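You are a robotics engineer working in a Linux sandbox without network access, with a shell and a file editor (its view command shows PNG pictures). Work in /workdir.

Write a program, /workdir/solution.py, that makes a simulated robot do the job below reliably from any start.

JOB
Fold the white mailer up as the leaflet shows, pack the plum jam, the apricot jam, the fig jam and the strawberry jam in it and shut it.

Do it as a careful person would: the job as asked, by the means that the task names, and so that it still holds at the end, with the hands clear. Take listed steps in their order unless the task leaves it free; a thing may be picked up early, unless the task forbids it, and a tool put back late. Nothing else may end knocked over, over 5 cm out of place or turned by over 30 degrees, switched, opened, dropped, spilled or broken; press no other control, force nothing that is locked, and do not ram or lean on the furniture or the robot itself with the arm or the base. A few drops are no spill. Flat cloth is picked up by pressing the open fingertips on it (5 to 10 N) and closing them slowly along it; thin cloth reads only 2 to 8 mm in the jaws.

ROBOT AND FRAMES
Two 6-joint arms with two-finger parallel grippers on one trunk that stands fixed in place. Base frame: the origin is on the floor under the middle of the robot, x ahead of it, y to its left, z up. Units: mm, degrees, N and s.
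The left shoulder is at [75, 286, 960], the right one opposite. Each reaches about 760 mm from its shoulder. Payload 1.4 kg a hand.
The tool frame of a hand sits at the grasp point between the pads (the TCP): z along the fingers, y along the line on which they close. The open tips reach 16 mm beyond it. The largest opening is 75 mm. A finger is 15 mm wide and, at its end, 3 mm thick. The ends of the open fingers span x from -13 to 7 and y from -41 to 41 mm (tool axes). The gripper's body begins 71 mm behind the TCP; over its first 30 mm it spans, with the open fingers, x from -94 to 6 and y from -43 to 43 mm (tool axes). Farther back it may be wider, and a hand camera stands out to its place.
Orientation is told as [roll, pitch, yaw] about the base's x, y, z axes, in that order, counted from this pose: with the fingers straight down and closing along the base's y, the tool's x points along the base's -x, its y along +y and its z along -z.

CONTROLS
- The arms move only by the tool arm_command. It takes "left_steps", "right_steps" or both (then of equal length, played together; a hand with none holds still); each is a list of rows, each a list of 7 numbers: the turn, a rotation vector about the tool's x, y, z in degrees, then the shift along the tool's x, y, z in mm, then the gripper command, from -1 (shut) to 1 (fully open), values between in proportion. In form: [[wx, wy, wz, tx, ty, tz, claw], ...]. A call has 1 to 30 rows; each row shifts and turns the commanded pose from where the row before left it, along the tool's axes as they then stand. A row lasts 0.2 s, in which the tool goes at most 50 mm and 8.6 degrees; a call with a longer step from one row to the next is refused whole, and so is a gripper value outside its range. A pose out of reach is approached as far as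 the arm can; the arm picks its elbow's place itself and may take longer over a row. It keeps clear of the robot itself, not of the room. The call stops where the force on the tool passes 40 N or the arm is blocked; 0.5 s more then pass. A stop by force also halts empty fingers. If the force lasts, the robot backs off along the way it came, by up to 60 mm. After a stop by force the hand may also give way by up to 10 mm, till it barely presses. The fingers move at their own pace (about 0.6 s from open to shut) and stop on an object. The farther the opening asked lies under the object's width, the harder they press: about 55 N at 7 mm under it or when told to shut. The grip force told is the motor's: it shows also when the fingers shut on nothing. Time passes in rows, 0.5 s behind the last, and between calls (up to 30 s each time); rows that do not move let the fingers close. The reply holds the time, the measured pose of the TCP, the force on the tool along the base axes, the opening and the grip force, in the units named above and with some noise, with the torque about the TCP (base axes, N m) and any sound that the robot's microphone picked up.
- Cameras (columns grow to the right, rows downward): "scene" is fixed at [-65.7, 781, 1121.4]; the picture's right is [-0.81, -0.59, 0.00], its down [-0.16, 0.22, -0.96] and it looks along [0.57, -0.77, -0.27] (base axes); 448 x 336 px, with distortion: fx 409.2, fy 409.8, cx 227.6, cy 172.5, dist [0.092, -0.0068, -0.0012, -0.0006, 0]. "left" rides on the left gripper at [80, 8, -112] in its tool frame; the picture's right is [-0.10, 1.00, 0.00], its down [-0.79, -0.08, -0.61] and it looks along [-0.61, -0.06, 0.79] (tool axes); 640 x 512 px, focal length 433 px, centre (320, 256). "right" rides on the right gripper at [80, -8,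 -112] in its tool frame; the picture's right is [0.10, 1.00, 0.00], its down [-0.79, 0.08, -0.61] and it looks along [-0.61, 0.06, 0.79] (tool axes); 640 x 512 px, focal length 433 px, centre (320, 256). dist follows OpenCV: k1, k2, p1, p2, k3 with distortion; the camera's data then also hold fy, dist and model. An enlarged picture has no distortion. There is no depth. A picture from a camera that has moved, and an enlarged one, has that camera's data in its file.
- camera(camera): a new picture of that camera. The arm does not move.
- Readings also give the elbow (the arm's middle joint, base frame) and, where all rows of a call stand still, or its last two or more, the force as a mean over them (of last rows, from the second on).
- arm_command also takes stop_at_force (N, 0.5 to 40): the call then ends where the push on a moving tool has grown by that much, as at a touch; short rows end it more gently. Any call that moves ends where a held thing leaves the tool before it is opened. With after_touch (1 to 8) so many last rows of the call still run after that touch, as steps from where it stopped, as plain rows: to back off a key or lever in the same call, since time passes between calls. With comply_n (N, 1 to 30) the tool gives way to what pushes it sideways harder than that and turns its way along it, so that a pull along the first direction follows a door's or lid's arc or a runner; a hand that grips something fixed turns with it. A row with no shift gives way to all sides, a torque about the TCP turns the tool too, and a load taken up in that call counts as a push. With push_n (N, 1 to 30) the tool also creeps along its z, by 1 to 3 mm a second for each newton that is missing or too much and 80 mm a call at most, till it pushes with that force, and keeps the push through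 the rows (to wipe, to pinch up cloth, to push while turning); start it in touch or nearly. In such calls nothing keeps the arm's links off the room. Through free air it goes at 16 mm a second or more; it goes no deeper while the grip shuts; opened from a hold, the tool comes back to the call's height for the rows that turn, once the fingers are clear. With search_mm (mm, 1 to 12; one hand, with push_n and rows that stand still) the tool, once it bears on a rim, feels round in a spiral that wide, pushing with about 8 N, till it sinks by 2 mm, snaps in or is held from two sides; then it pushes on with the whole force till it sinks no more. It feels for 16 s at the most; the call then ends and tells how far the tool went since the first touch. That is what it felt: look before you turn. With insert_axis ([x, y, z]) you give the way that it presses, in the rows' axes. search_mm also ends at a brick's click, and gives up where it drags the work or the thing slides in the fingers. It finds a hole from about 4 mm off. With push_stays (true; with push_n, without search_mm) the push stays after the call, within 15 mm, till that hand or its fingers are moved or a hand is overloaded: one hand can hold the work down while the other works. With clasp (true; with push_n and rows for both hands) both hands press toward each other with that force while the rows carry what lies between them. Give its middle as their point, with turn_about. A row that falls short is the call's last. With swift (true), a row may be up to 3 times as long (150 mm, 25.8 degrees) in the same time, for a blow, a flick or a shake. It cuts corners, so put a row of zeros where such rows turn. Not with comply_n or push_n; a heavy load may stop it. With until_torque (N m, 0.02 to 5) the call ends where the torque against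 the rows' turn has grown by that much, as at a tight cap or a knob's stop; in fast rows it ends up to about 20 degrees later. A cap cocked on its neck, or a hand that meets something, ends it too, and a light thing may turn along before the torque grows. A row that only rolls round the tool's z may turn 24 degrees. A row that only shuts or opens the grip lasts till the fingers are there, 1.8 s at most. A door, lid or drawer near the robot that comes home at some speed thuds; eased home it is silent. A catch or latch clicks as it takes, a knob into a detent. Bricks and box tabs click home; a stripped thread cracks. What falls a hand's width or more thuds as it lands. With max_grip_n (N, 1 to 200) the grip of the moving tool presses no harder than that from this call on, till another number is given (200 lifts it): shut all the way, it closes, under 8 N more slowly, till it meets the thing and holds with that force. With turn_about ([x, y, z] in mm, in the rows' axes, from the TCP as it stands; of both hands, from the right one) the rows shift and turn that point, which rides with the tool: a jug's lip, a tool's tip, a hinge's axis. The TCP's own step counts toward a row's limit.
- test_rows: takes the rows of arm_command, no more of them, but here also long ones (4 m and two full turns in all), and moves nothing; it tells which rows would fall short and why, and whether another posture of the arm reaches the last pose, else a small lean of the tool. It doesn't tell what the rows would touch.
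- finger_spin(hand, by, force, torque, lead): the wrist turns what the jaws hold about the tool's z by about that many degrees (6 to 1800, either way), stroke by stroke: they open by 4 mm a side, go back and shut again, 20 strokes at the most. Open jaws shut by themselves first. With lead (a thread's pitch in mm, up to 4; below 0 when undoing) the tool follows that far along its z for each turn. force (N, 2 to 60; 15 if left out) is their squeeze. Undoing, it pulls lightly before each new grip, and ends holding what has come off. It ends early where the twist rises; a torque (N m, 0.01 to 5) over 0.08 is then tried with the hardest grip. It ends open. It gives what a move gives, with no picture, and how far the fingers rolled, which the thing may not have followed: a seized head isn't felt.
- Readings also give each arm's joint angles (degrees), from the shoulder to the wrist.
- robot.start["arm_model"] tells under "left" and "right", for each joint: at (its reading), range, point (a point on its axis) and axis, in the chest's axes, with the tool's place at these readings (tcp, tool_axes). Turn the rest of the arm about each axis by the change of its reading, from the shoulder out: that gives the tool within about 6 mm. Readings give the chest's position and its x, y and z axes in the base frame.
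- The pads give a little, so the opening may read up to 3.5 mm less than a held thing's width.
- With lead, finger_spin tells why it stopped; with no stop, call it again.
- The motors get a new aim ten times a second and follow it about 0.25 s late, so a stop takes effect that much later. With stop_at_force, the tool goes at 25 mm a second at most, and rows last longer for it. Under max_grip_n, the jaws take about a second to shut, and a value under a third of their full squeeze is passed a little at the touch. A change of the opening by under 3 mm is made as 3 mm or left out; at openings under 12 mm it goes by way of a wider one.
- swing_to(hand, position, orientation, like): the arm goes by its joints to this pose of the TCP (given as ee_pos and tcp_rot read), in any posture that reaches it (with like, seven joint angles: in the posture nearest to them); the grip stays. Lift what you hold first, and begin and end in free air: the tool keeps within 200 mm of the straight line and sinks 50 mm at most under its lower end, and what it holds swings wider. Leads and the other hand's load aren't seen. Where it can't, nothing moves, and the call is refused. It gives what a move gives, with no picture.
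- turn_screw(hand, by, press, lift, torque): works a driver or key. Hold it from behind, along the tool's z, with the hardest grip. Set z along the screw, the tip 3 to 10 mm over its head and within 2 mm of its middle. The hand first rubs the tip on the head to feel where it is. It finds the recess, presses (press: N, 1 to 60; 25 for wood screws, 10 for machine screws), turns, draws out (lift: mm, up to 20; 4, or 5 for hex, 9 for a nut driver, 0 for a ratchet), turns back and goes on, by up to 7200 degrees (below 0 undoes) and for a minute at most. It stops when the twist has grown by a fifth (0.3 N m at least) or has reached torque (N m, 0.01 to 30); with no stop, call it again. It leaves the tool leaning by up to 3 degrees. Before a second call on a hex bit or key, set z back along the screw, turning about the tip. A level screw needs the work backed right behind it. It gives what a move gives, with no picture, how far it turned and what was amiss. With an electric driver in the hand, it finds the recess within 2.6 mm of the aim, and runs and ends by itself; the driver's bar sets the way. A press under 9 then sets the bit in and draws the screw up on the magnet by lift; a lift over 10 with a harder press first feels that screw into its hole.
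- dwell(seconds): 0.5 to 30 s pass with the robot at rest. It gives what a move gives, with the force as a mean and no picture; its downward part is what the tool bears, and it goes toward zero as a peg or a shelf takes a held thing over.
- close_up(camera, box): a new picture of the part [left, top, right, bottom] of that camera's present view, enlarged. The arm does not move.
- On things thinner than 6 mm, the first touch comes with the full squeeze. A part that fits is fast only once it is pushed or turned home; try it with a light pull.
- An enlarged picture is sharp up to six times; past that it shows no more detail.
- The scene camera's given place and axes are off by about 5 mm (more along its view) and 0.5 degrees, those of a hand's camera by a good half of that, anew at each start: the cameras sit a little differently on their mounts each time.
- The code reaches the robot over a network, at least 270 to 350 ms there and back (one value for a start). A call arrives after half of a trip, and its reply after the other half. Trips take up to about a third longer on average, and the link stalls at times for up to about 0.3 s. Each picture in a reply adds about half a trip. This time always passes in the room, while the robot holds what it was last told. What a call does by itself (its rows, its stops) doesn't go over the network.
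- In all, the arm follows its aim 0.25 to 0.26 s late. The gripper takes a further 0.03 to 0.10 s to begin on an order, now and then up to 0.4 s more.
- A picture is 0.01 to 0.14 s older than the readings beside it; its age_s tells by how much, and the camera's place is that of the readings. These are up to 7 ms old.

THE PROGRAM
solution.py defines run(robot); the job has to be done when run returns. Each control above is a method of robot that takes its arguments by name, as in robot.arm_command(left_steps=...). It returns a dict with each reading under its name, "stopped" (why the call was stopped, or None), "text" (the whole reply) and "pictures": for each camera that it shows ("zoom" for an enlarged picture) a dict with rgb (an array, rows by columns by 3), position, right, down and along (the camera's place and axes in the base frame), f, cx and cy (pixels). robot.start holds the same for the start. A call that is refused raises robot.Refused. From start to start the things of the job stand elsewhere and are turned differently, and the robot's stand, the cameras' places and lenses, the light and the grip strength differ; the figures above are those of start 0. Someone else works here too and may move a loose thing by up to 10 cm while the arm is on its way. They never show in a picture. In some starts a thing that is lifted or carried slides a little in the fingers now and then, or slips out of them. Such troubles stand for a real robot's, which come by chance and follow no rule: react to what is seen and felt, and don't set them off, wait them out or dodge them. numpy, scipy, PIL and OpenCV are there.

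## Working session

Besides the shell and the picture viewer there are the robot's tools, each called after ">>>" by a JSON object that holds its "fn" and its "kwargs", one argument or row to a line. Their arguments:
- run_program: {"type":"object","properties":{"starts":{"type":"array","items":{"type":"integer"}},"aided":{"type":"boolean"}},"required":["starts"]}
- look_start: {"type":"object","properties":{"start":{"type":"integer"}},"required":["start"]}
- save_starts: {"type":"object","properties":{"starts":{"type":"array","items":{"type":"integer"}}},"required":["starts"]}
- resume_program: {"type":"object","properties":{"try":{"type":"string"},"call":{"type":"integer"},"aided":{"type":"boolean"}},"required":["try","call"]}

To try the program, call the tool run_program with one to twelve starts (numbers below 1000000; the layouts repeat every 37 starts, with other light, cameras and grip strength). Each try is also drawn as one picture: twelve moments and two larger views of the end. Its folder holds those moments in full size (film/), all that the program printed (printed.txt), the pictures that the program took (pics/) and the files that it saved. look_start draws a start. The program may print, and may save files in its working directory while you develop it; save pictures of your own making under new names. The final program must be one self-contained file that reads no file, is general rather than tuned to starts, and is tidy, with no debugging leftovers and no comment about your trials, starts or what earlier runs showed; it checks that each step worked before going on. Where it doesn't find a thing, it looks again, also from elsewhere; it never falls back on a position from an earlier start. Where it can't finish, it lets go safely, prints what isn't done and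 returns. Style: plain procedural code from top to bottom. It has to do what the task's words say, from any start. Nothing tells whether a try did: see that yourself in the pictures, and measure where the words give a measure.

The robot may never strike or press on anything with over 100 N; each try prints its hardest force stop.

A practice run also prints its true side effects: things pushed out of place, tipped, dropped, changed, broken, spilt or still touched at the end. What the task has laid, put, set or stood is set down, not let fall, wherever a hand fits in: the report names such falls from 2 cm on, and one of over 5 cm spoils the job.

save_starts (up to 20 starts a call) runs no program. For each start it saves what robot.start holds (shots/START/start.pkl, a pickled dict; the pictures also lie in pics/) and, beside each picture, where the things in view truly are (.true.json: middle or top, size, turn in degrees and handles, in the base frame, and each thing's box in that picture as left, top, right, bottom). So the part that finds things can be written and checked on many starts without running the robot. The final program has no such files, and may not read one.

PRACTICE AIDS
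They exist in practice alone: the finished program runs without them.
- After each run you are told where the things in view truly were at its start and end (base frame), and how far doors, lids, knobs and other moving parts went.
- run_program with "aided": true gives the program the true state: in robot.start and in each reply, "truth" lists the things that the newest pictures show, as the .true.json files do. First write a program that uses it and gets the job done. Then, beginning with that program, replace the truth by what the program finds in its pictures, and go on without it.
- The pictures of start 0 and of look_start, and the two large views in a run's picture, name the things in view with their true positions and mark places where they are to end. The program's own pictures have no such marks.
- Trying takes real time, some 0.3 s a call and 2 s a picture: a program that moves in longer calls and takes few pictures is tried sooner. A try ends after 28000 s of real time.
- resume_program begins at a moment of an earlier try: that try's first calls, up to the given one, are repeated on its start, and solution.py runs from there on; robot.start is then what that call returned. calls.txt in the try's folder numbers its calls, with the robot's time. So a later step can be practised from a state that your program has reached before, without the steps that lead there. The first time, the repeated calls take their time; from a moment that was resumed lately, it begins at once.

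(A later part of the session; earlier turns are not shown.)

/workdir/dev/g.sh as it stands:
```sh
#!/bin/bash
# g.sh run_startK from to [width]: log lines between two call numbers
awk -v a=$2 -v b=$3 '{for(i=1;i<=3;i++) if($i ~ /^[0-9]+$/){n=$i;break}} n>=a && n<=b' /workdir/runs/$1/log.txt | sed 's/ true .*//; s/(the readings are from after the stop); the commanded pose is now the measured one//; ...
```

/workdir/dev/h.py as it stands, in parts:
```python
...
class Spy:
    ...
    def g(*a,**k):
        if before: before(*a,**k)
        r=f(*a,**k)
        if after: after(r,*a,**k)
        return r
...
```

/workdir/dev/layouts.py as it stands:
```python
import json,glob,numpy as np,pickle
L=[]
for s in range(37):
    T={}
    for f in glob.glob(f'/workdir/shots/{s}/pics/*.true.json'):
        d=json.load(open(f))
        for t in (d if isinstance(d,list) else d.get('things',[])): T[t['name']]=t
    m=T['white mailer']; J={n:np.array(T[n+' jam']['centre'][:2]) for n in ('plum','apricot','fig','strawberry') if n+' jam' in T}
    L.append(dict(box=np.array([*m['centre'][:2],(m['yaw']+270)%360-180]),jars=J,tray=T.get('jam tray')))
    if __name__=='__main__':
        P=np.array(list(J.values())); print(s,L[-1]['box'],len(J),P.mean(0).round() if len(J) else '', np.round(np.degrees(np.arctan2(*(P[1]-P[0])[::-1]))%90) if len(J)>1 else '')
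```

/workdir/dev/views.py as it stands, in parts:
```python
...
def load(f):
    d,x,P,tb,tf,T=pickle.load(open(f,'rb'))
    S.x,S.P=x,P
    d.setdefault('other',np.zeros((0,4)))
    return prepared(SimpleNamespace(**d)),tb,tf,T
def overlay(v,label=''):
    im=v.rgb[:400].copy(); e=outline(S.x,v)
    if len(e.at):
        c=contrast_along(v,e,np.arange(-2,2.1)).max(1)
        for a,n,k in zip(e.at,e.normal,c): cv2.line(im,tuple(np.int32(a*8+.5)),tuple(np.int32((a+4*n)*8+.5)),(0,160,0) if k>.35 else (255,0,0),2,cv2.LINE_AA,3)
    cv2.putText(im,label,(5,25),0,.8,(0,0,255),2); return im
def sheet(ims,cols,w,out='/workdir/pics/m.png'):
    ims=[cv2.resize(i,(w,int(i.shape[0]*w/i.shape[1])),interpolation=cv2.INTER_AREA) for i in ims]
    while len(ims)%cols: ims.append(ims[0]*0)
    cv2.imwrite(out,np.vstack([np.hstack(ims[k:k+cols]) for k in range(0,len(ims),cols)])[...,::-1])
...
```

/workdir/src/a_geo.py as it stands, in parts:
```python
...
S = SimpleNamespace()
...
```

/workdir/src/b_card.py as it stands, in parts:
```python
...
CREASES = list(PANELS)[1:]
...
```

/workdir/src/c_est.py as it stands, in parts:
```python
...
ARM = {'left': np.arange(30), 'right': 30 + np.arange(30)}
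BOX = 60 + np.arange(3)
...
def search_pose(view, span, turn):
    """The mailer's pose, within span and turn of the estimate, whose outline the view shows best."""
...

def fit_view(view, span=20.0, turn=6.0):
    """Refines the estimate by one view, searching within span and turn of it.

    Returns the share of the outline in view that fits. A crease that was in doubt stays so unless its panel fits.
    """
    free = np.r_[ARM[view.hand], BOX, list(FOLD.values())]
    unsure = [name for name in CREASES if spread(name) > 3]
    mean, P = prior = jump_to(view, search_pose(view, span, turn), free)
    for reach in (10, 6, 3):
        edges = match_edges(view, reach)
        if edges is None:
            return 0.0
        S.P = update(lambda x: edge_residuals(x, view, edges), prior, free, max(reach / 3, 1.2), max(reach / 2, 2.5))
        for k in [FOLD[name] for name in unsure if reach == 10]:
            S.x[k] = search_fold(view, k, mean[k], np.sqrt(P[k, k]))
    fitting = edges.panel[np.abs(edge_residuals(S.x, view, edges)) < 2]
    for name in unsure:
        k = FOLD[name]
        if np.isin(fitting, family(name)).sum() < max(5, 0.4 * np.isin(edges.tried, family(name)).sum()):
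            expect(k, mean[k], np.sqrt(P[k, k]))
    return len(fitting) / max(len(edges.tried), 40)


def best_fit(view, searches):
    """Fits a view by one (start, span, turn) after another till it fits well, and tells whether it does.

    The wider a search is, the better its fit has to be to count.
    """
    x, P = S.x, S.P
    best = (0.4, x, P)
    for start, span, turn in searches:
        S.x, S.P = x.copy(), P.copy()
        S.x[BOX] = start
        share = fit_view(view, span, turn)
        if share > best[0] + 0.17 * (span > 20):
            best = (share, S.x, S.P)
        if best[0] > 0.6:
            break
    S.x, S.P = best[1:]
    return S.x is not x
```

```bash
cd /workdir && python3 dev/layouts.py | cut -c1-70; dev/g.sh 079_start26 0 66 170; dev/g.sh 079_start19 0 40 170; dev/g.sh 079_start58 0 30 170
```

```text
0 [382. 237. -41.] 4 [ 479. -278.] 20.0
1 [315. 119.   0.] 4 [ 421. -349.] 84.0
2 [453. 226.  -4.] 4 [ 567. -178.] 0.0
3 [463. 234. -26.] 4 [ 498. -186.] 1.0
4 [437. 175.   8.] 4 [ 587. -198.] 41.0
5 [453. 264.   2.] 4 [ 418. -112.] 63.0
6 [449. 162.  23.] 4 [ 466. -228.] 50.0
7 [376. 319. -21.] 4 [470. -74.] 61.0
8 [478. 158.  -1.] 4 [ 487. -274.] 11.0
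9 [473. 316.  16.] 4 [554. -76.] 35.0
10 [404. 279.   8.] 4 [ 471. -174.] 74.0
11 [433. 265.  22.] 4 [522. -84.] 4.0
12 [330. 122. -12.] 4 [ 447. -310.] 31.0
13 [476. 174. -28.] 4 [ 542. -196.] 48.0
14 [347. 128. -25.] 4 [ 443. -282.] 6.0
15 [438. 281.   3.] 4 [ 435. -200.] 54.0
16 [446. 113.  12.] 4 [ 531. -211.] 85.0
17 [425. 202.   8.] 4 [ 469. -156.] 49.0
18 [278.  58.   7.] 4 [ 451. -285.] 58.0
19 [395. 258.  71.] 4 [ 461. -160.] 83.0
20 [441. 260.  -4.] 4 [ 619. -153.] 36.0
21 [525. 167. 141.] 4 [ 455. -156.] 77.0
22 [437. 205.   7.] 4 [ 517. -187.] 75.0
23 [383. 187.  14.] 4 [ 507. -242.] 34.0
24 [333. 169.  -3.] 4 [ 430. -256.] 34.0
25 [380. 279. -13.] 4 [ 412. -175.] 65.0
26 [390.  75.  76.] 4 [ 470. -298.] 64.0
27 [434. 295. -16.] 4 [458. -61.] 68.0
28 [426. 229.   0.] 4 [ 507. -190.] 23.0
29 [410. 224. -20.] 4 [ 531. -158.] 21.0
30 [482. 270.  12.] 4 [ 534. -143.] 25.0
31 [425. 185. -10.] 4 [ 556. -104.] 75.0
32 [462. 110.  18.] 4 [ 597. -226.] 4.0
33 [457. 271.   9.] 4 [ 478. -204.] 28.0
34 [392. 271.  24.] 4 [544. -98.] 23.0
35 [388. 149.   4.] 4 [ 500. -164.] 48.0
36 [433. 240. -15.] 4 [ 526. -234.] 8.0
  fit 5 l [0.16, 0.12, 0.16, 0.89]  moved [187 57 -6.] off [-11 4 -2.]
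   6  l [ 2 35 83.] F [-0 -2 -0.] g 75.0 0  B[390 75 76.]
  fit 7 l [0.95]  moved [5 0 0.] off [-15 2 -2.]
   8  l [-30 25 71.] F [1 2 1.] g 75.0 0  B[390 75 76.]
  fit 9 l [0.92]  moved [ 1 2 -2.] off [-11 -1 -1.]
   10  l [68 15 82.] F [-0 2 0.] g 75.0 0  B[390 75 76.]
  fit 11 l [0.9]  moved [ 0 -1 1.] off [-12 -1 -1.]
   12  l [ 65 14 103.] F [-0 -2 -0.] g 75.0 0  B[390 75 76.]
  fit 13 l [0.92]  moved [-3 1 -1.] off [-9 -2 -1.]
   14  l [68 -1 63.] F [-0 1 0.] g 75.0 0  B[390 75 76.]
  fit 15 l [0.88]  moved [ 0 -0 2.] off [-10 -2 -1.]
   16  l [ 1 27 65.] F [ 2 2 -0.] g 75.0 0  B[390 75 76.]
  fit 17 l [0.97]  moved [ 2 1 -0.] off [-10 -3 -1.]
   18  l [28 10 94.] F [2 3 1.] g 75.0 0  B[390 75 76.]
  fit 19 l [0.83]  moved [ 1 -0 1.] off [-11 -3 -1.]
   20  l [44 60 68.] F [-0 -2 -1.] g 75.0 0  B[390 75 76.]
  fit 21 l [0.67]  moved [-0 -0 1.] off [-11 -3 -1.]
  edge 152.0
  fit 28 r [0.9]  moved [ 0 12 -0.] off [-2 8 1.]
   29  r [-69 38 76.] F [ 1 -1 -0.] g 75.0 0  B[390 75 76.]
  fit 30 r [0.8]  moved [-1 3 -1.] off [-2 8 1.]
   31  r [-76 34 53.] F [-0 -0 1.] g 75.0 0  B[390 75 76.]
  fit 32 r [0.74]  moved [-0 0 0.] off [-1 10 1.]
   33  r [-96 29 70.] F [-1 1 -0.] g 75.0 0  B[390 75 76.]
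  fit 34 r [0.84]  moved [-0 -0 0.] off [ 0 12 2.]
   35  r [-100 27 68.] F [-0 0 0.] g 75.0 0  B[390 75 76.]
  fit 36 r [0.84]  moved [ 0 -1 1.] off [-0 11 2.]
   37  r [-107 4 70.] F [ 1 0 -1.] g 75.0 0  B[390 75 76.]
  fit 38 r [0.93]  moved [ 1 0 -0.] off [-1 10 1.]
== 38 t96 find_jars 4 [389 84 77.]
  lids 41 [ 426 -308.] [ 458 -236.] [ 497 -340.] best 0.91
  lids 43 [ 456 -238.] [ 426 -310.] [ 495 -341.] [ 528 -269.] best 0.86
== 43 t109 fold_up [389 84 77.]
== 43 t109 slide [335 195  27] [389 84 77.]
   45  l [48 2 93.] F [1 0 0.] g 69.9 0  B[390 75 76.]
  fit 46 l [0.98]  moved [-4 -0 -0.] off [-1 13 1.]
   47  l [49 6 -0.] F [-1 3 17.] g 69.9 0  B[390 75 76.]
   48  l [114 35 0.] F [-3 -2 8.] g 69.9 0  B[396 114 73.]
   49  l [49 -2 93.] F [ 1 1 -1.] g 69.9 0  B[395 118 73.]
  fit 51 l [0.11, 0.15, 0.14] FAILED moved [0 0 0.] off [-60 77 -46.]
  fit 53 l [0.11, 0.11, 0.46] FAILED moved [0 0 0.] off [-60 77 -46.]
  fit 56 l [0.14, 0.15, 0.09] FAILED moved [0 0 0.] off [-60 77 -46.]
  fit 59 l [0.11, 0.11, 0.09] FAILED moved [0 0 0.] off [-60 77 -46.]
  fit 62 l [0.12, 0.18, 0.16] FAILED moved [0 0 0.] off [-60 77 -46.]
  fit 64 l [0.12, 0.14, 0.14] FAILED moved [0 0 0.] off [-60 77 -46.]
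   !! UPSET 64 the mailer cannot be made out in ['raise_flap', 'until', 'stroke', 'placed_for', 'slide', 'survey']
== 64 t179 recover [335 195 27.]
  fit 66 l [0.12, 0.14, 0.15] FAILED moved [0 0 0.] off [-60 77 -46.]
  fit 3 l [0.21, 1.0]  moved [ 8 9 -6.] off [-4 -2 -1.]
  fit 5 l [0.17, 0.92]  moved [67 53 -0.] off [-5 -2 -1.]
   6  l [-11 19 85.] F [-1 1 -0.] g 75.0 0  B[395 258 71.]
  fit 7 l [0.89]  moved [-2 3 1.] off [-3 -3 -1.]
   8  l [-39 -1 71.] F [1 2 0.] g 75.0 0  B[395 258 71.]
  fit 9 l [0.95]  moved [ 0 -1 1.] off [-2 -3 -0.]
   10  l [48 39 82.] F [-1 1 0.] g 75.0 0  B[395 258 71.]
  fit 11 l [0.94]  moved [-1 -0 1.] off [-3 -3 -1.]
   12  l [ 46 35 103.] F [ 1 -2 0.] g 75.0 0  B[395 258 71.]
  fit 13 l [0.89]  moved [-1 0 -1.] off [-2 -3 -1.]
   14  l [57 18 63.] F [-0 2 -0.] g 75.0 0  B[395 258 71.]
  fit 15 l [0.72]  moved [ 1 -0 -0.] off [-2 -3 -1.]
   16  l [-15 13 65.] F [ 1 2 -0.] g 75.0 0  B[395 258 71.]
  fit 17 l [0.94]  moved [ 1 -0 0.] off [-2 -3 -1.]
   18  l [17 12 92.] F [-1 1 1.] g 75.0 0  B[395 258 71.]
  fit 19 l [0.94]  moved [0 0 0.] off [-3 -3 -1.]
   20  l [ 2 63 68.] F [ 0 -1 -0.] g 75.0 0  B[395 258 71.]
  fit 21 l [0.83]  moved [ 0 -0 1.] off [-2 -3 -1.]
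  edge 236.0
  fit 29 r [0.1, 0.38, 0.42] FAILED moved [0 0 0.] off [-2 -2 -1.]
   30  r [-88 11 74.] F [ 3 -0 0.] g 75.0 0  B[395 258 71.]
  fit 31 r [0.27, 0.33, 0.27] FAILED moved [0 0 0.] off [-2 -2 -1.]
   32  r [-93 2 51.] F [ 3 0 -2.] g 75.0 0  B[395 258 71.]
  fit 33 r [0.04, 0.27, 0.19] FAILED moved [0 0 0.] off [-2 -2 -1.]
   34  r [-109 -9 69.] F [-2 2 0.] g 75.0 0  B[395 258 71.]
  fit 35 r [0.07, 0.16, 0.14] FAILED moved [0 0 0.] off [-2 -2 -1.]
   36  r [-115 -11 62.] F [ 2 -1 -0.] g 75.0 0  B[395 258 71.]
  fit 37 r [0.0, 0.19, 0.21] FAILED moved [0 0 0.] off [-2 -2 -1.]
   38  r [-111 -36 67.] F [ 2 0 -2.] g 75.0 0  B[395 258 71.]
  fit 39 r [0.18, 0.21, 0.19] FAILED moved [0 0 0.] off [-2 -2 -1.]
   !! UNFINISHED 39 the right camera does not show the blank
== end 40 110.3  B[395 258 71.]
  fit 5 l [0.2, 0.2, 0.74]  moved [-97 -89 -7.] off [  10 9 -179.]
   6  l [-78 -94 83.] F [-0 -0 1.] g 75.0 0  B[525 167 141.]
  fit 7 l [0.56, 0.56, 0.56]  moved [-5 1 -2.] off [  11 3 -180.]
   8  l [ -55 -120 72.] F [ 0 -0 0.] g 75.0 0  B[525 167 141.]
  fit 9 l [0.75]  moved [-0 3 5.] off [   7 2 -180.]
   10  l [-97 -30 81.] F [-3 -1 0.] g 75.0 0  B[525 167 141.]
  fit 11 l [0.65]  moved [ 0 -1 1.] off [   9 3 -181.]
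   12  l [-95 -36 102.] F [ 2 1 -2.] g 75.0 0  B[525 167 141.]
  fit 13 l [0.77]  moved [ 0 -1 -0.] off [  10 3 -181.]
   14  l [-82 -23 61.] F [-0 -2 -0.] g 75.0 0  B[525 167 141.]
  fit 15 l [0.59, 0.59, 0.59]  moved [0 1 1.] off [  10 3 -181.]
   16  l [-67 -94 66.] F [-2 -0 1.] g 75.0 0  B[525 167 141.]
  fit 17 l [0.76]  moved [-1 1 0.] off [  10 3 -181.]
   18  l [-89 -69 93.] F [-2 -0 0.] g 75.0 0  B[525 167 141.]
  fit 19 l [0.78]  moved [-0 1 -0.] off [   9 3 -181.]
   20  l [-119 -81 70.] F [2 1 0.] g 75.0 0  B[525 167 141.]
  fit 21 l [0.49, 0.49, 0.49]  moved [ 0 -0 1.] off [  10 3 -180.]
  edge 164.0
  fit 28 r [0.71]  moved [-4 15 2.] off [   9 6 -180.]
   29  r [ -53 -147 74.] F [ 0 1 -1.] g 75.0 0  B[525 167 141.]
  fit 30 r [0.76]  moved [-2 -4 -2.] off [   9 7 -180.]
```

```bash
cd /workdir && python3 dev/views.py 3 520 runs/079_start26/v005.pkl runs/079_start26/v02[3-6].pkl runs/079_start58/v005.pkl runs/079_start58/v02[3-6].pkl runs/079_start19/v005.pkl runs/079_start19/v029.pkl runs/079_start19/v031.pkl runs/079_start19/v033.pkl; ls runs/079_start26/v0[0-2]*; ls shots/21/pics
```

```text
runs/079_start26/v005.pkl
runs/079_start26/v007.pkl
runs/079_start26/v009.pkl
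runs/079_start26/v011.pkl
runs/079_start26/v013.pkl
runs/079_start26/v015.pkl
runs/079_start26/v017.pkl
runs/079_start26/v019.pkl
runs/079_start26/v021.pkl
runs/079_start26/v023.pkl
runs/079_start26/v028.pkl
000_left.json
000_left.png
000_left.true.json
000_right.json
000_right.png
000_right.true.json
000_scene.json
000_scene.png
000_scene.true.json
```

View /workdir/pics/m.png

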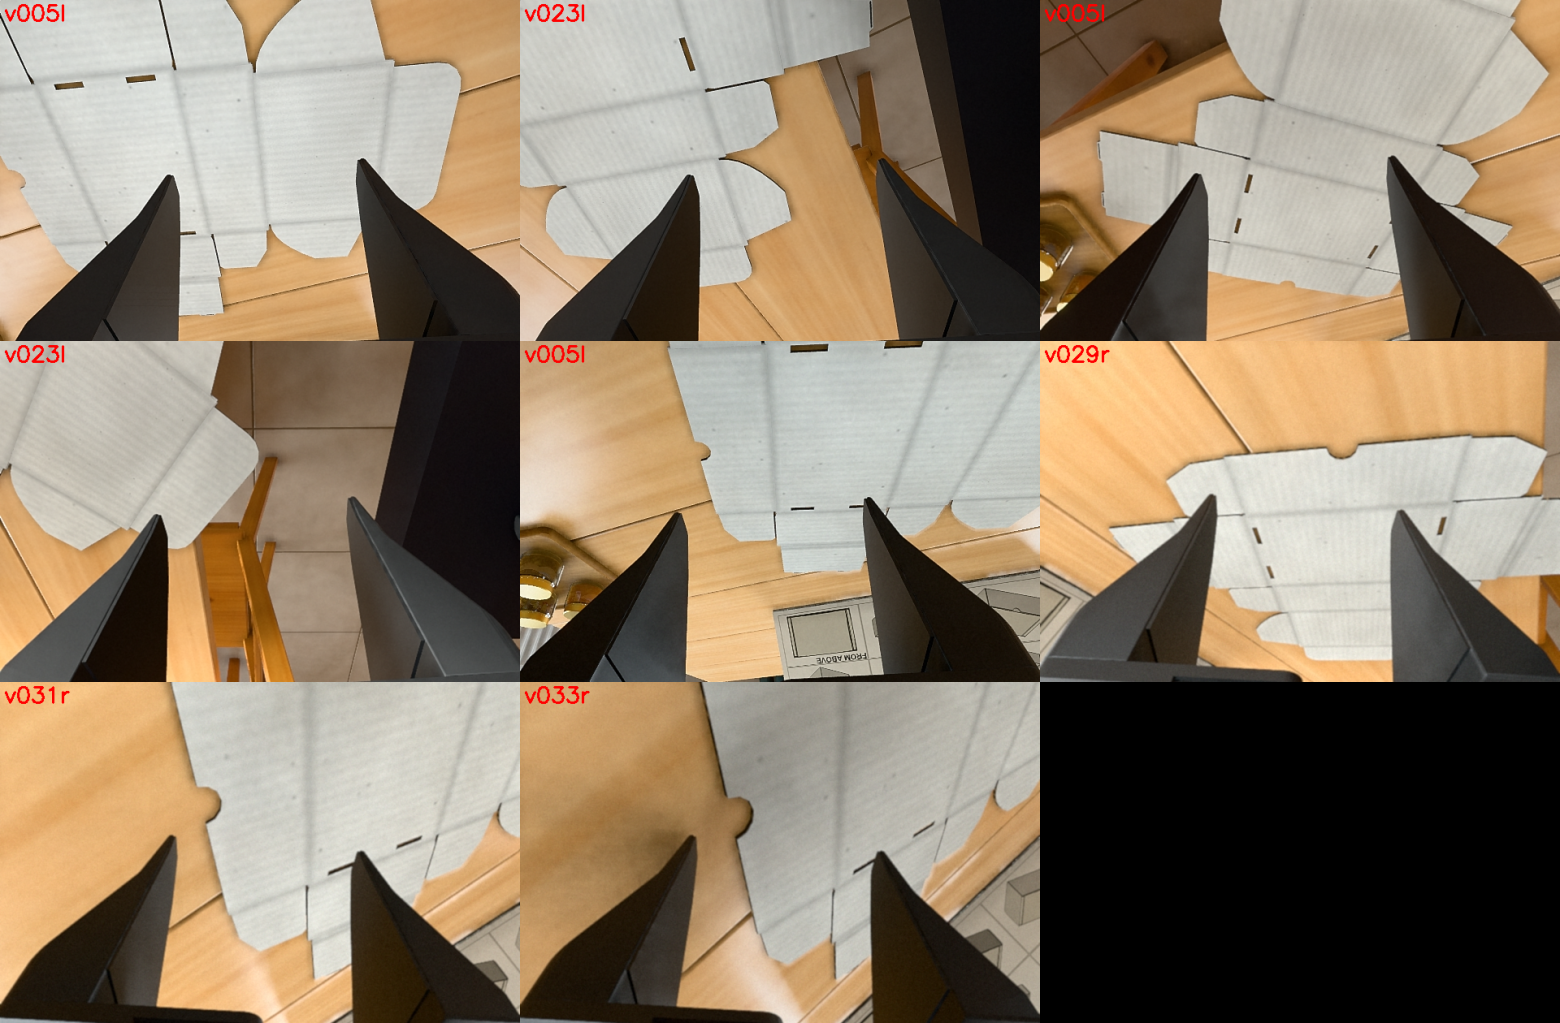

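```bash
cd /workdir && cat > dev/t1.py <<'E'
import sys
sys.argv=sys.argv[:1]
exec(open('/workdir/dev/views.py').read().split("if __name__")[0])
np.set_printoptions(precision=2,suppress=True,linewidth=200)
ims=[]
for n in (29,31):
    v,tb,tf,T=load(f'/workdir/runs/079_start19/v{n:03d}.pkl')
    x,P=S.x.copy(),S.P.copy()
    ims.append(overlay(v,'prior'))
    for span,turn in ((20,6),(60,12)):
        S.x,S.P=x.copy(),P.copy()
        print(n,span,search_pose(v,span,turn)-x[BOX])
        s=fit_view(v,span,turn); print(s,S.x[ARM['right']][:10],S.x[BOX])
        ims.append(overlay(v,f'{span} {s:.2f}'))
sheet(ims,3,520)
E
python3 dev/t1.py
```

```text
29 20 [22.   14.67 -3.73]
0.0984251968503937 [ 1.19 -0.55  0.71  0.79  0.02 -1.31 -0.03  0.08  0.03  0.  ] [393.33 258.3   70.67]
29 60 [11.33 40.    1.6 ]
0.3827751196172249 [-1.1   0.36  1.11  1.    1.38 -1.52  0.02  0.13  0.04  0.  ] [392.79 256.91  70.41]
31 20 [23.33 16.44  5.  ]
0.2714285714285714 [ 0.39 -0.55  1.7  -0.45 -0.76 -0.04 -0.03  0.19 -0.03 -0.  ] [395.14 271.09  72.9 ]
31 60 [36.  22.   1.4]
0.3333333333333333 [-0.5  -0.22  2.05 -1.07 -0.92 -2.24 -0.01  0.23 -0.06 -0.  ] [394.41 267.32  72.19]
```

View /workdir/pics/m.png

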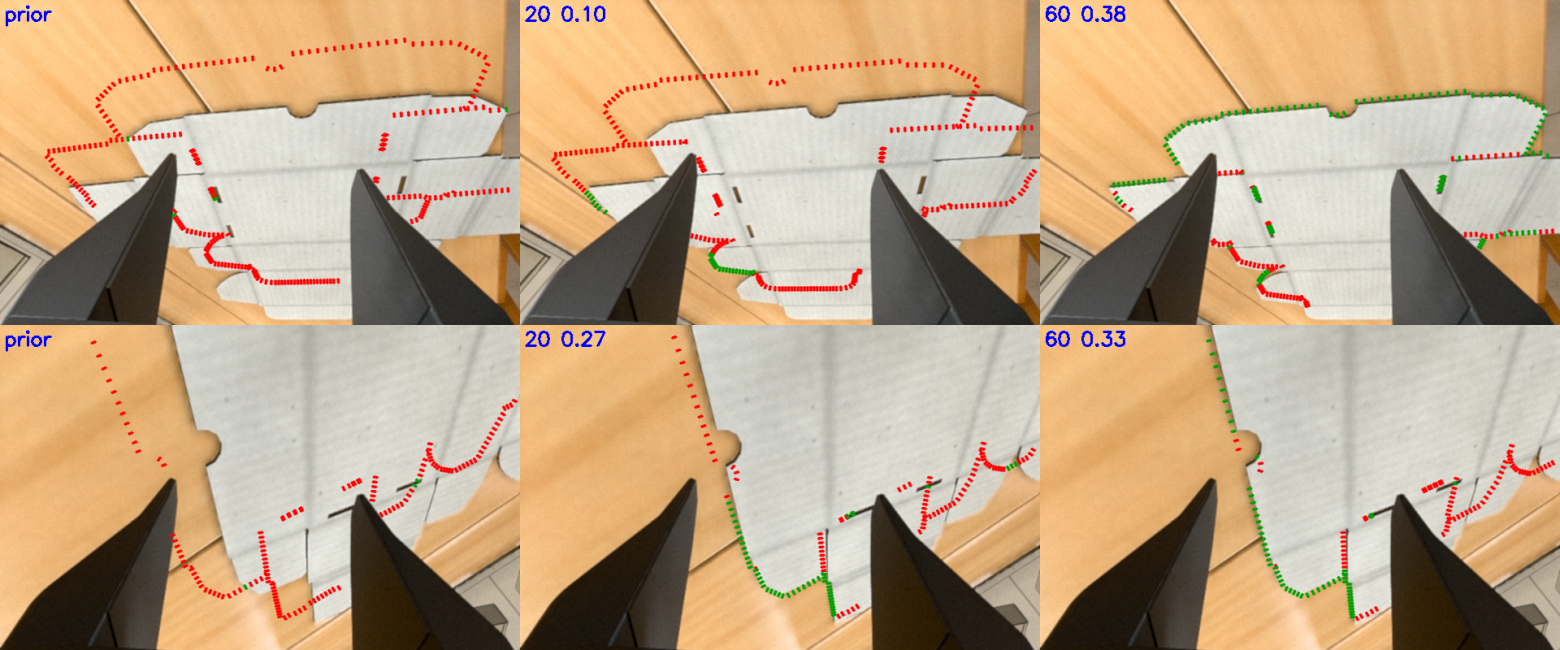

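```bash
cd /workdir && cat > dev/t2.py <<'E'
import sys,time
sys.argv=sys.argv[:1]
exec(open('/workdir/dev/views.py').read().split("if __name__")[0])
np.set_printoptions(precision=2,suppress=True,linewidth=200)
src=open('/workdir/src/c_est.py').read()
fv=src[src.index('def fit_view'):src.index('def best_fit')]
V=[]
for d in sorted(glob.glob('/workdir/runs/07[4-9]*')):
    for f in sorted(glob.glob(d+'/v0[0-4]*.pkl')):
        try: dd,x,P,tb,tf,T=pickle.load(open(f,'rb'))
        except Exception: continue
        if len(x)!=63+len(CREASES): continue
        k=ARM[dd['hand']][3]
        if P[k,k]>3.9 and dd['hand']=='right': V.append(f)
print(len(V))
for label,reaches in (('base','(10, 6, 3)'),('a','(24, 24, 16, 10, 6, 3)'),('b','(30, 24, 18, 14, 10, 6, 3)'),('c','(16, 16, 16, 10, 6, 3)')):
    exec(fv.replace('(10, 6, 3)',reaches)); o=[]
    for f in V:
        v,tb,tf,T=load(f); x,P=S.x.copy(),S.P.copy(); r=[]
        for span,turn in ((60,12),):
            S.x,S.P=x.copy(),P.copy(); r.append(fit_view(v,span,turn))
        o.append(max(r))
    print(label,np.array(o))
E
python3 dev/t2.py
```

```text
24
base [0.91 0.94 0.93 0.91 0.91 0.91 0.9  0.92 0.96 0.38 0.33 0.27 0.16 0.19 0.21 0.9  0.97 0.94 0.91 0.31 0.91 0.91 0.95 0.91]
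a [0.91 0.94 0.94 0.91 0.91 0.91 0.9  0.92 0.96 0.86 0.92 0.71 0.17 0.87 0.22 0.91 0.96 0.95 0.9  0.38 0.91 0.92 0.95 0.91]
b [0.9  0.94 0.93 0.91 0.91 0.91 0.9  0.92 0.96 0.86 0.92 0.9  0.19 0.87 0.23 0.91 0.96 0.95 0.91 0.38 0.91 0.92 0.95 0.91]
c [0.91 0.94 0.93 0.91 0.91 0.91 0.89 0.92 0.96 0.86 0.89 0.49 0.19 0.88 0.22 0.91 0.96 0.95 0.9  0.36 0.92 0.92 0.95 0.91]
```

```bash
cd /workdir && cat >> dev/t2.py <<'E'
print(V[19],V[20])
E
sed -i "s/^for label,reaches in .*/for label,reaches in ():/" dev/t2.py; python3 dev/t2.py; python3 dev/ov.py 079 53; dev/g.sh 079_start53 22 130 150 | grep -v "^   [0-9]*  [lr] "
```

```text
24
/workdir/runs/079_start58/v028.pkl /workdir/runs/079_start68/v028.pkl
53: fj s> LwL LwL LwL LwL LwL LwL FwL LwR > FwR LiL LiR > Ltu Ftu Lfr Ffr FW BW > |S > e e R T9 |S e e R T7 > J J J J Q LID LID END lid=90 tuck=90
  fit 28 r [0.9]  moved [-8 2 -1.] off [-1 3 -0.]
  fit 30 r [0.85]  moved [-3 -2 -2.] off [0 5 0.]
  fit 32 r [0.73]  moved [-0 0 -1.] off [1 7 1.]
  fit 34 r [0.94]  moved [-1 1 1.] off [-1 4 -0.]
  fit 36 r [0.81]  moved [ 0 -1 0.] off [1 6 0.]
  fit 38 r [0.87]  moved [ 0 1 -1.] off [0 6 0.]
== 38 t95 find_jars 4 [446 118 12.]
  lids 40 [ 490 -242.] [ 494 -164.] [ 570 -168.] best 0.79
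  lids 42 [ 492 -164.] [ 564 -248.] best 0.73
== 42 t105 fold_up [446 118 12.]
== 42 t105 slide [379 195 12.] [446 118 12.]
  fit 45 l [0.93]  moved [-4 -3 -0.] off [2 9 0.]
  fit 50 l [0.91]  moved [-18 30 0.] off [-1 7 1.]
== 50 t130 lift_flap l 12 [-1, -30] wL 0 [405 172 14.]
  fit 52 l [0.95]  moved [-3 -4 2.] off [ 2 11 1.]
  fit 56 l [0.98]  moved [-1 4 1.] off [ 2 11 1.] wL=1~2/0
== 56 t148 lift_flap l 12 [-1, -30] wL 1 [408 174 13.]
  fit 58 l [0.97]  moved [-1 -0 0.] off [ 3 12 0.]
  fit 62 l [0.98]  moved [-0 1 1.] off [ 2 12 0.] wL=1~2/0
== 62 t164 lift_flap l 12 [-1, -30] wL 2 [409 175 12.]
  fit 64 l [0.95]  moved [-1 0 -0.] off [ 3 12 -0.]
  fit 68 l [0.98]  moved [-1 9 1.] off [ 3 12 0.] wL=1~2/0
== 68 t182 lift_flap l 12 [-1, -30] wL 3 [408 172 10.]
  fit 70 l [1.0]  moved [-0 1 0.] off [ 2 12 -0.]
  fit 74 l [0.98]  moved [-1 7 1.] off [ 3 13 0.] wL=1~2/0
== 74 t198 lift_flap l 12 [-1, -30] wL 4 [407 170 8.]
  fit 76 l [1.0]  moved [-0 0 0.] off [ 3 13 0.]
  fit 82 l [0.98]  moved [ 2 -9 1.] off [ 2 12 -0.] wL=7~2/6
== 82 t222 lift_flap l 12 [-1, -30] wL 5 [408 173 10.]
  fit 84 l [0.94]  moved [-0 -0 0.] off [ 2 13 -0.]
  fit 89 l [0.95]  moved [ 1 -9 1.] off [ 3 12 0.] wL=28~1/27
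== 89 t244 fold_flap l 12 [-1, -30] wL [410 178 11.]
  fit 91 l [0.94]  moved [ 1 -1 0.] off [ 2 13 0.]
  fit 96 l [0.97]  moved [  2 -15 0.] off [3 8 0.] wL=89~1/88
== 96 t268 lift_flap l 11 [1, 35] wR 0 [412 181 15.]
  fit 98 l [1.0]  moved [-1 2 -3.] off [4 3 1.]
  fit 103 l [0.98]  moved [-1 -2 -0.] off [ 5 -1 2.] wR=25~1/25
== 103 t291 drag [379 255 -3.] [412 177 16.]
  fit 105 l [1.0]  moved [ 2 -2 0.] off [2 2 2.]
  fit 110 l [0.58, 0.62, 0.66]  moved [-3 -0 1.] off [1 0 2.]
== 110 t310 fold_flap l 9 [1, 20] wR [384 250 -2.]
  fit 112 l [0.95]  moved [-2 0 -1.] off [2 0 2.]
  fit 118 l [0.77]  moved [ 2 0 -1.] off [-1 2 1.] wR=90~1/82WRONG
== 118 t339 lift_flap l 14 [-1, 0] iL 0 [384 251 -2.]
  fit 121 l [1.0]  moved [ 3 -7 0.] off [-4 8 1.]
  fit 126 l [1.0]  moved [ 2 -1 -0.] off [-6 11 1.] iL=24~1/21
== 126 t363 lift_flap l 14 [1, 0] iR 0 [379 259 -2.]
  fit 129 l [1.0]  moved [-4 9 -3.] off [-4 3 1.] wR=90~2/82WRONG
```

```bash
cd /workdir && dev/g.sh 079_start53 50 89 130; echo; dev/g.sh 079_start44 78 112 130
```

```text
  fit 50 l [0.91]  moved [-18 30 0.] off [-1 7 1.]
== 50 t130 lift_flap l 12 [-1, -30] wL 0 [405 172 14.]
   51  l [188 105 72.] F [-3 1 0.] g 75.0 0  B[406 165 13.]
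  fit 52 l [0.95]  moved [-3 -4 2.] off [ 2 11 1.]
   53  l [179 108 -1.] F [-3 3 20.] g 56.7 0  B[406 165 13.]
   54  l [180 103 6.] F [-2 0 18.] g 46.4 12 wL=14 B[406 165 13.]
   55  l [187 113 75.] F [ 2 -0 -1.] g 74.8 0  B[406 163 12.]
  fit 56 l [0.98]  moved [-1 4 1.] off [ 2 11 1.] wL=1~2/0
== 56 t148 lift_flap l 12 [-1, -30] wL 1 [408 174 13.]
   57  l [187 104 72.] F [-1 0 0.] g 74.8 0  B[406 163 12.]
  fit 58 l [0.97]  moved [-1 -0 0.] off [ 3 12 0.]
   59  l [179 108 -1.] F [-2 1 22.] g 56.5 0  B[406 163 12.]
   60  l [179 103 6.] F [-2 2 18.] g 46.8 7 wL=13 B[407 164 12.]
   61  l [187 113 73.] F [ 0 -0 -2.] g 75.0 0  B[407 163 12.]
  fit 62 l [0.98]  moved [-0 1 1.] off [ 2 12 0.] wL=1~2/0
== 62 t164 lift_flap l 12 [-1, -30] wL 2 [409 175 12.]
   63  l [186 102 71.] F [ 2 -0 0.] g 75.0 0  B[407 163 12.]
  fit 64 l [0.95]  moved [-1 0 -0.] off [ 3 12 -0.]
   65  l [179 108 -3.] F [-2 3 22.] g 56.9 0  B[407 163 12.]
   66  l [180 104 5.] F [ 0 1 21.] g 44.3 12 wL=14 B[407 164 12.]
   67  l [187 115 74.] F [ 1 -1 -1.] g 74.8 0  B[405 160 10.]
  fit 68 l [0.98]  moved [-1 9 1.] off [ 3 12 0.] wL=1~2/0
== 68 t182 lift_flap l 12 [-1, -30] wL 3 [408 172 10.]
   69  l [186 104 72.] F [-3 0 0.] g 74.8 0  B[405 160 10.]
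  fit 70 l [1.0]  moved [-0 1 0.] off [ 2 12 -0.]
   71  l [178 109 -3.] F [-3 1 24.] g 56.3 0  B[405 160 10.]
   72  l [179 105 5.] F [-2 2 20.] g 45.8 11 wL=13 B[406 161 10.]
   73  l [186 114 74.] F [ 1 -0 -1.] g 75.0 0  B[404 157 8.]
  fit 74 l [0.98]  moved [-1 7 1.] off [ 3 13 0.] wL=1~2/0
== 74 t198 lift_flap l 12 [-1, -30] wL 4 [407 170 8.]
   75  l [186 104 73.] F [-1 -1 1.] g 75.0 0  B[404 157 8.]
  fit 76 l [1.0]  moved [-0 0 0.] off [ 3 13 0.]
   77  l [180 106 0.] F [-2 4 19.] g 57.1 0  B[404 157 8.]
   78  l [180 101 7.] F [-2 -0 18.] g 47.5 12 wL=13 B[404 157 8.]
   79  l [181 85 2.] F [ 1 -1 10.] g 0.0 18  B[405 160 10.]
   81  l [187 125 73.] F [ 1 -1 -1.] g 75.0 0 wL=6 B[406 161 10.]
  fit 82 l [0.98]  moved [ 2 -9 1.] off [ 2 12 -0.] wL=7~2/6
== 82 t222 lift_flap l 12 [-1, -30] wL 5 [408 173 10.]
   83  l [185 104 70.] F [ 3 -1 1.] g 75.0 0 wL=6 B[406 161 10.]
  fit 84 l [0.94]  moved [-0 -0 0.] off [ 2 13 -0.]
   85  l [180 107 -1.] F [-1 4 20.] g 57.1 0  B[406 161 10.]
   86  l [180 101 6.] F [-1 2 15.] g 47.2 11 wL=14 B[406 161 10.]
   87  l [183 90 21.] F [-3 -5 24.] g 47.2 10 wL=55 B[407 162 10.]
   88  l [184 123 72.] F [ 3 -0 -1.] g 75.0 0 wL=27 B[407 166 11.]
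  fit 89 l [0.95]  moved [ 1 -9 1.] off [ 3 12 0.] wL=28~1/27
== 89 t244 fold_flap l 12 [-1, -30] wL [410 178 11.]

  fit 78 l [0.95]  moved [-2 0 1.] off [-4 5 2.] wR=88~0/87
== 78 t216 lift_flap l 14 [-1, -5] iL 0 [388 333 -23.]
   80  l [ -3 189 72.] F [-2 -4 -1.] g 75.0 0 wL=85 B[392 328 -25.]
  fit 81 l [0.99]  moved [-1 -5 -2.] off [-2 9 2.]
   82  l [ -2 186 -2.] F [ 1 2 12.] g 62.9 0 wL=85 B[392 328 -25.]
   83  l [ -2 185 7.] F [1 3 9.] g 53.8 9 tL=2 iL=13 wL=85 B[391 327 -25.]
   84  l [ -6 175 21.] F [ 0 -2 21.] g 53.7 8 iL=48 wL=85 B[391 327 -25.]
   85  l [ -1 202 76.] F [-2 -2 -0.] g 74.8 0 iL=21 wL=85 B[391 327 -25.]
  fit 86 l [0.98]  moved [ 1 -0 -2.] off [-3 10 2.] iL=23~1/21
== 86 t241 lift_flap l 14 [1, 0] iR 0 [388 337 -23.]
   88  l [  -1 -190 70.] F [ 2 -0 -1.] g 74.8 0 wR=87 B[391 327 -25.]
  fit 89 l [1.0]  moved [ 3 8 -1.] off [-9 6 2.]
   90  l [  -0 -186 -2.] F [-0 1 11.] g 61.8 0 wR=87 B[391 328 -25.]
   91  l [   1 -183 8.] F [-2 -1 5.] g 52.2 6 tR=3 iR=11 wR=87 B[394 333 -25.]
   92  l [  -1 -194 75.] F [-0 0 -1.] g 75.0 0 wR=87 B[395 333 -25.]
  fit 93 l [1.0]  moved [ 0 -6 -1.] off [-11 5 2.] iR=2~2/-0
== 93 t262 lift_flap l 14 [1, 0] iR 1 [384 338 -23.]
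   94  l [  -1 -189 71.] F [-0 1 1.] g 75.0 0 wR=87 B[395 333 -25.]
  fit 95 l [1.0]  moved [-0 0 -0.] off [-11 5 2.]
   96  l [  -0 -187 -1.] F [-1 3 15.] g 62.8 0 wR=87 B[395 333 -25.]
   97  l [   0 -186 7.] F [ 0 -1 7.] g 52.6 8 tR=3 iR=11 wR=87 B[394 335 -24.]
   98  l [   0 -193 75.] F [-1 1 -1.] g 75.0 0 wR=87 B[396 337 -25.]
  fit 99 l [1.0]  moved [-1 -4 -1.] off [-11 5 2.] iR=2~2/-0
== 99 t279 lift_flap l 14 [1, 0] iR 2 [385 342 -23.]
   100  l [  -0 -190 71.] F [-1 0 0.] g 75.0 0 wR=87 B[396 337 -25.]
  fit 101 l [1.0]  moved [-0 -0 -0.] off [-11 6 2.]
   102  l [  -0 -189 -2.] F [ 0 1 19.] g 62.9 0 wR=87 B[396 337 -25.]
   103  l [  -0 -187 6.] F [-0 -2 10.] g 59.0 8 tR=2 iR=12 wR=87 B[395 337 -25.]
   104  l [   1 -174 21.] F [-0 -3 15.] g 56.8 11 iR=46 wR=87 B[396 338 -25.]
   105  l [  -1 -197 75.] F [ 0 -0 -1.] g 75.0 0 iR=20 wR=87 B[397 339 -25.]
  fit 106 l [1.0]  moved [-1 -1 -2.] off [-12 5 2.] iR=23~1/20
== 106 t298 drag [360 205  55] [385 344 -23.]
   107  l [181 77 89.] F [ 1 -0 0.] g 44.0 0 wR=87 iL=21 wL=85 B[397 339 -25.]
  fit 108 l [0.8]  moved [-6 -2 -1.] off [-6 4 2.]
   109  l [183 78 24.] F [-2 -0 1.] g 44.0 0 wR=87 iL=21 wL=85 B[397 339 -25.]
   110  l [183 77 19.] F [ 4 1 -0.] g 2.6 56 wR=86 iL=21 wL=90 B[397 336 -24.]
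   112  l [-12 59 25.] F [ 1 2 -1.] g 2.3 30 wR=86 iL=21 wL=88 B[363 205 53.] tilt1 z774.0
```

```bash
cd /workdir && python3 - <<'E'
import glob,re
for d in sorted(glob.glob('runs/079_start*')):
    if d.endswith(('58','26')): continue
    L=open(d+'/log.txt').read().split('\n')
    for i,l in enumerate(L):
        if l.startswith('==') and 'lift_flap' in l:
            j=i+1; rows=[]
            while not L[j].startswith('=='): rows.append(L[j]); j+=1
            name=re.search(r'\] (\w+) (\d)',l); 
            low=[r for r in rows if r.startswith('  .') and float(re.search(r'\[(.*?)\]',r)[1].split()[2])<40]
            def f(r):
                p=[float(v) for v in re.search(r'\[(.*?)\]',r)[1].split()]; F=[float(v) for v in re.search(r'F \[(.*?)\]',r)[1].split()]; g=re.search(r' g (\S+) (\d+)',r)
                n=name[1]; c={'wL':p[1]-76.7,'wR':-p[1]-76.7,'iL':p[1]-158,'iR':-p[1]-158,'tuck':p[0]-231,'front':-p[0]-57.5}[n]
                a=re.search(' '+n+r'=(\S+)',r)
                return f"in{float(g[1])/2-c:3.0f} z{p[2]:2.0f} F{F[2]:2.0f} g{float(g[1]):.0f}/{g[2]:2s} a{a[1] if a else '0':2s}"
            ok=len(low)>=3 and ' g 0.' not in low[2]
            if not ok or name[1]=='front': print(d[14:].ljust(3),name[1].ljust(5),name[2],re.search(r'\[.*?\]',l)[0].ljust(9),' | '.join(map(f,low)))
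E
dev/g.sh 079_start83 70 82 150
```

```text
1   wR    0 [1, 25]   in  1 z-1 F17 g57/0  a0  | in  3 z 6 F13 g52/6  a15 | in -0 z-2 F11 g0/5  a0 
1   front 0 [1, 0]    in  2 z-1 F17 g69/0  a0  | in  3 z 7 F13 g65/9  a15 | in  0 z 1 F 6 g0/39 a4 
1   front 1 [1, 0]    in  2 z-2 F19 g69/0  a4  | in  1 z 6 F11 g62/7  a18 | in 13 z23 F16 g58/12 a60
12  tuck  0 [-1, 0]   in  3 z-1 F20 g63/0  a0  | in -3 z 4 F14 g34/0  a0 
12  front 0 [1, 0]    in -2 z-0 F18 g68/0  a0  | in -3 z 7 F14 g59/6  a14 | in 10 z24 F19 g57/12 a56
44  iR    0 [1, 0]    in  3 z-2 F11 g62/0  a0  | in  1 z 8 F 5 g52/6  a11
44  iR    1 [1, 0]    in  2 z-1 F15 g63/0  a0  | in -2 z 7 F 7 g53/8  a11
44  front 0 [1, 5]    in -0 z-1 F19 g69/0  a0  | in -9 z 6 F 5 g42/0  a0 
44  front 1 [1, 0]    in -2 z-1 F20 g68/0  a0  | in -2 z 6 F 6 g59/10 a12 | in 12 z24 F19 g59/8  a54
5   front 0 [1, 0]    in  1 z-2 F19 g69/0  a0  | in -6 z 5 F 3 g41/0  a0 
5   front 1 [1, 0]    in -1 z-3 F17 g68/0  a0  | in -2 z 6 F13 g58/10 a14 | in 12 z22 F17 g58/10 a55
53  wL    0 [-1, -30] in -3 z-1 F20 g57/0  a0  | in -3 z 6 F18 g46/12 a14
53  wL    1 [-1, -30] in -3 z-1 F22 g56/0  a0  | in -3 z 6 F18 g47/7  a13
53  wL    2 [-1, -30] in -3 z-3 F22 g57/0  a0  | in -5 z 5 F21 g44/12 a14
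53  wL    3 [-1, -30] in -4 z-3 F24 g56/0  a0  | in -5 z 5 F20 g46/11 a13
53  wL    4 [-1, -30] in -1 z 0 F19 g57/0  a0  | in -1 z 7 F18 g48/12 a13 | in -8 z 2 F10 g0/18 a0 
53  front 0 [1, 0]    in -1 z-1 F17 g69/0  a0  | in -2 z 6 F10 g60/12 a14 | in 12 z23 F18 g59/9  a55
68  front 0 [1, 0]    in -0 z-1 F18 g69/0  a0  | in -0 z 6 F13 g60/7  a14 | in 12 z22 F20 g59/9  a55
8   front 0 [1, 0]    in -1 z-2 F18 g67/0  a0  | in -0 z 6 F10 g60/9  a14 | in 12 z23 F16 g59/12 a56
83  front 0 [1, 0]    in -0 z-2 F17 g69/0  a0  | in -0 z 6 F 9 g61/5  a14 | in 13 z22 F17 g58/9  a55
87  front 0 [1, 5]    in -0 z-2 F26 g68/0  a0  | in -1 z 7 F10 g60/6  a14 | in 12 z22 F18 g59/12 a56
   70  l [183 71 15.] F [-0 5 15.] g 45.2 7 wL=82 B[396 217 11.]
   71  l [184 54 0.] F [ 3 -2 16.] g 6.2 0 wL=141 B[396 218 11.]
   72  l [186 92 89.] F [ 3 -0 -1.] g 74.5 0 wL=76 B[398 217 12.]
  fit 73 l [0.92]  moved [ 1 7 -0.] off [-19 12 1.] wL=78~1/76
== 73 t196 press_flap l 13 [-1, -15] wL [379 229 13.]
   74  l [184 57 85.] F [-3 1 -1.] g 74.5 0 wL=76 B[398 217 12.]
  fit 75 l [0.94]  moved [-3 1 1.] off [-14 11 1.]
   76  l [181 57 -0.] F [ 1 0 13.] g 74.5 0 wL=76 B[398 217 12.]
   !! 77 stopped in row 12 (left hand): the force on the tool passed its limit at 46 N (the readings are from after the stop); the commanded pose is n
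   !! UPSET 77 the arm was stopped in ['until', 'stroke', 'press_flap', 'move', 'drive']
== 77 t207 recover [384 228 13.]
   78  l [211 21 34.] F [ 2 -2 -1.] g 48.8 0 wL=94 B[403 210 5.]
  fit 81 l [0.92]  moved [-4 8 -1.] off [-19 6 2.] wL=76~25/94?
```

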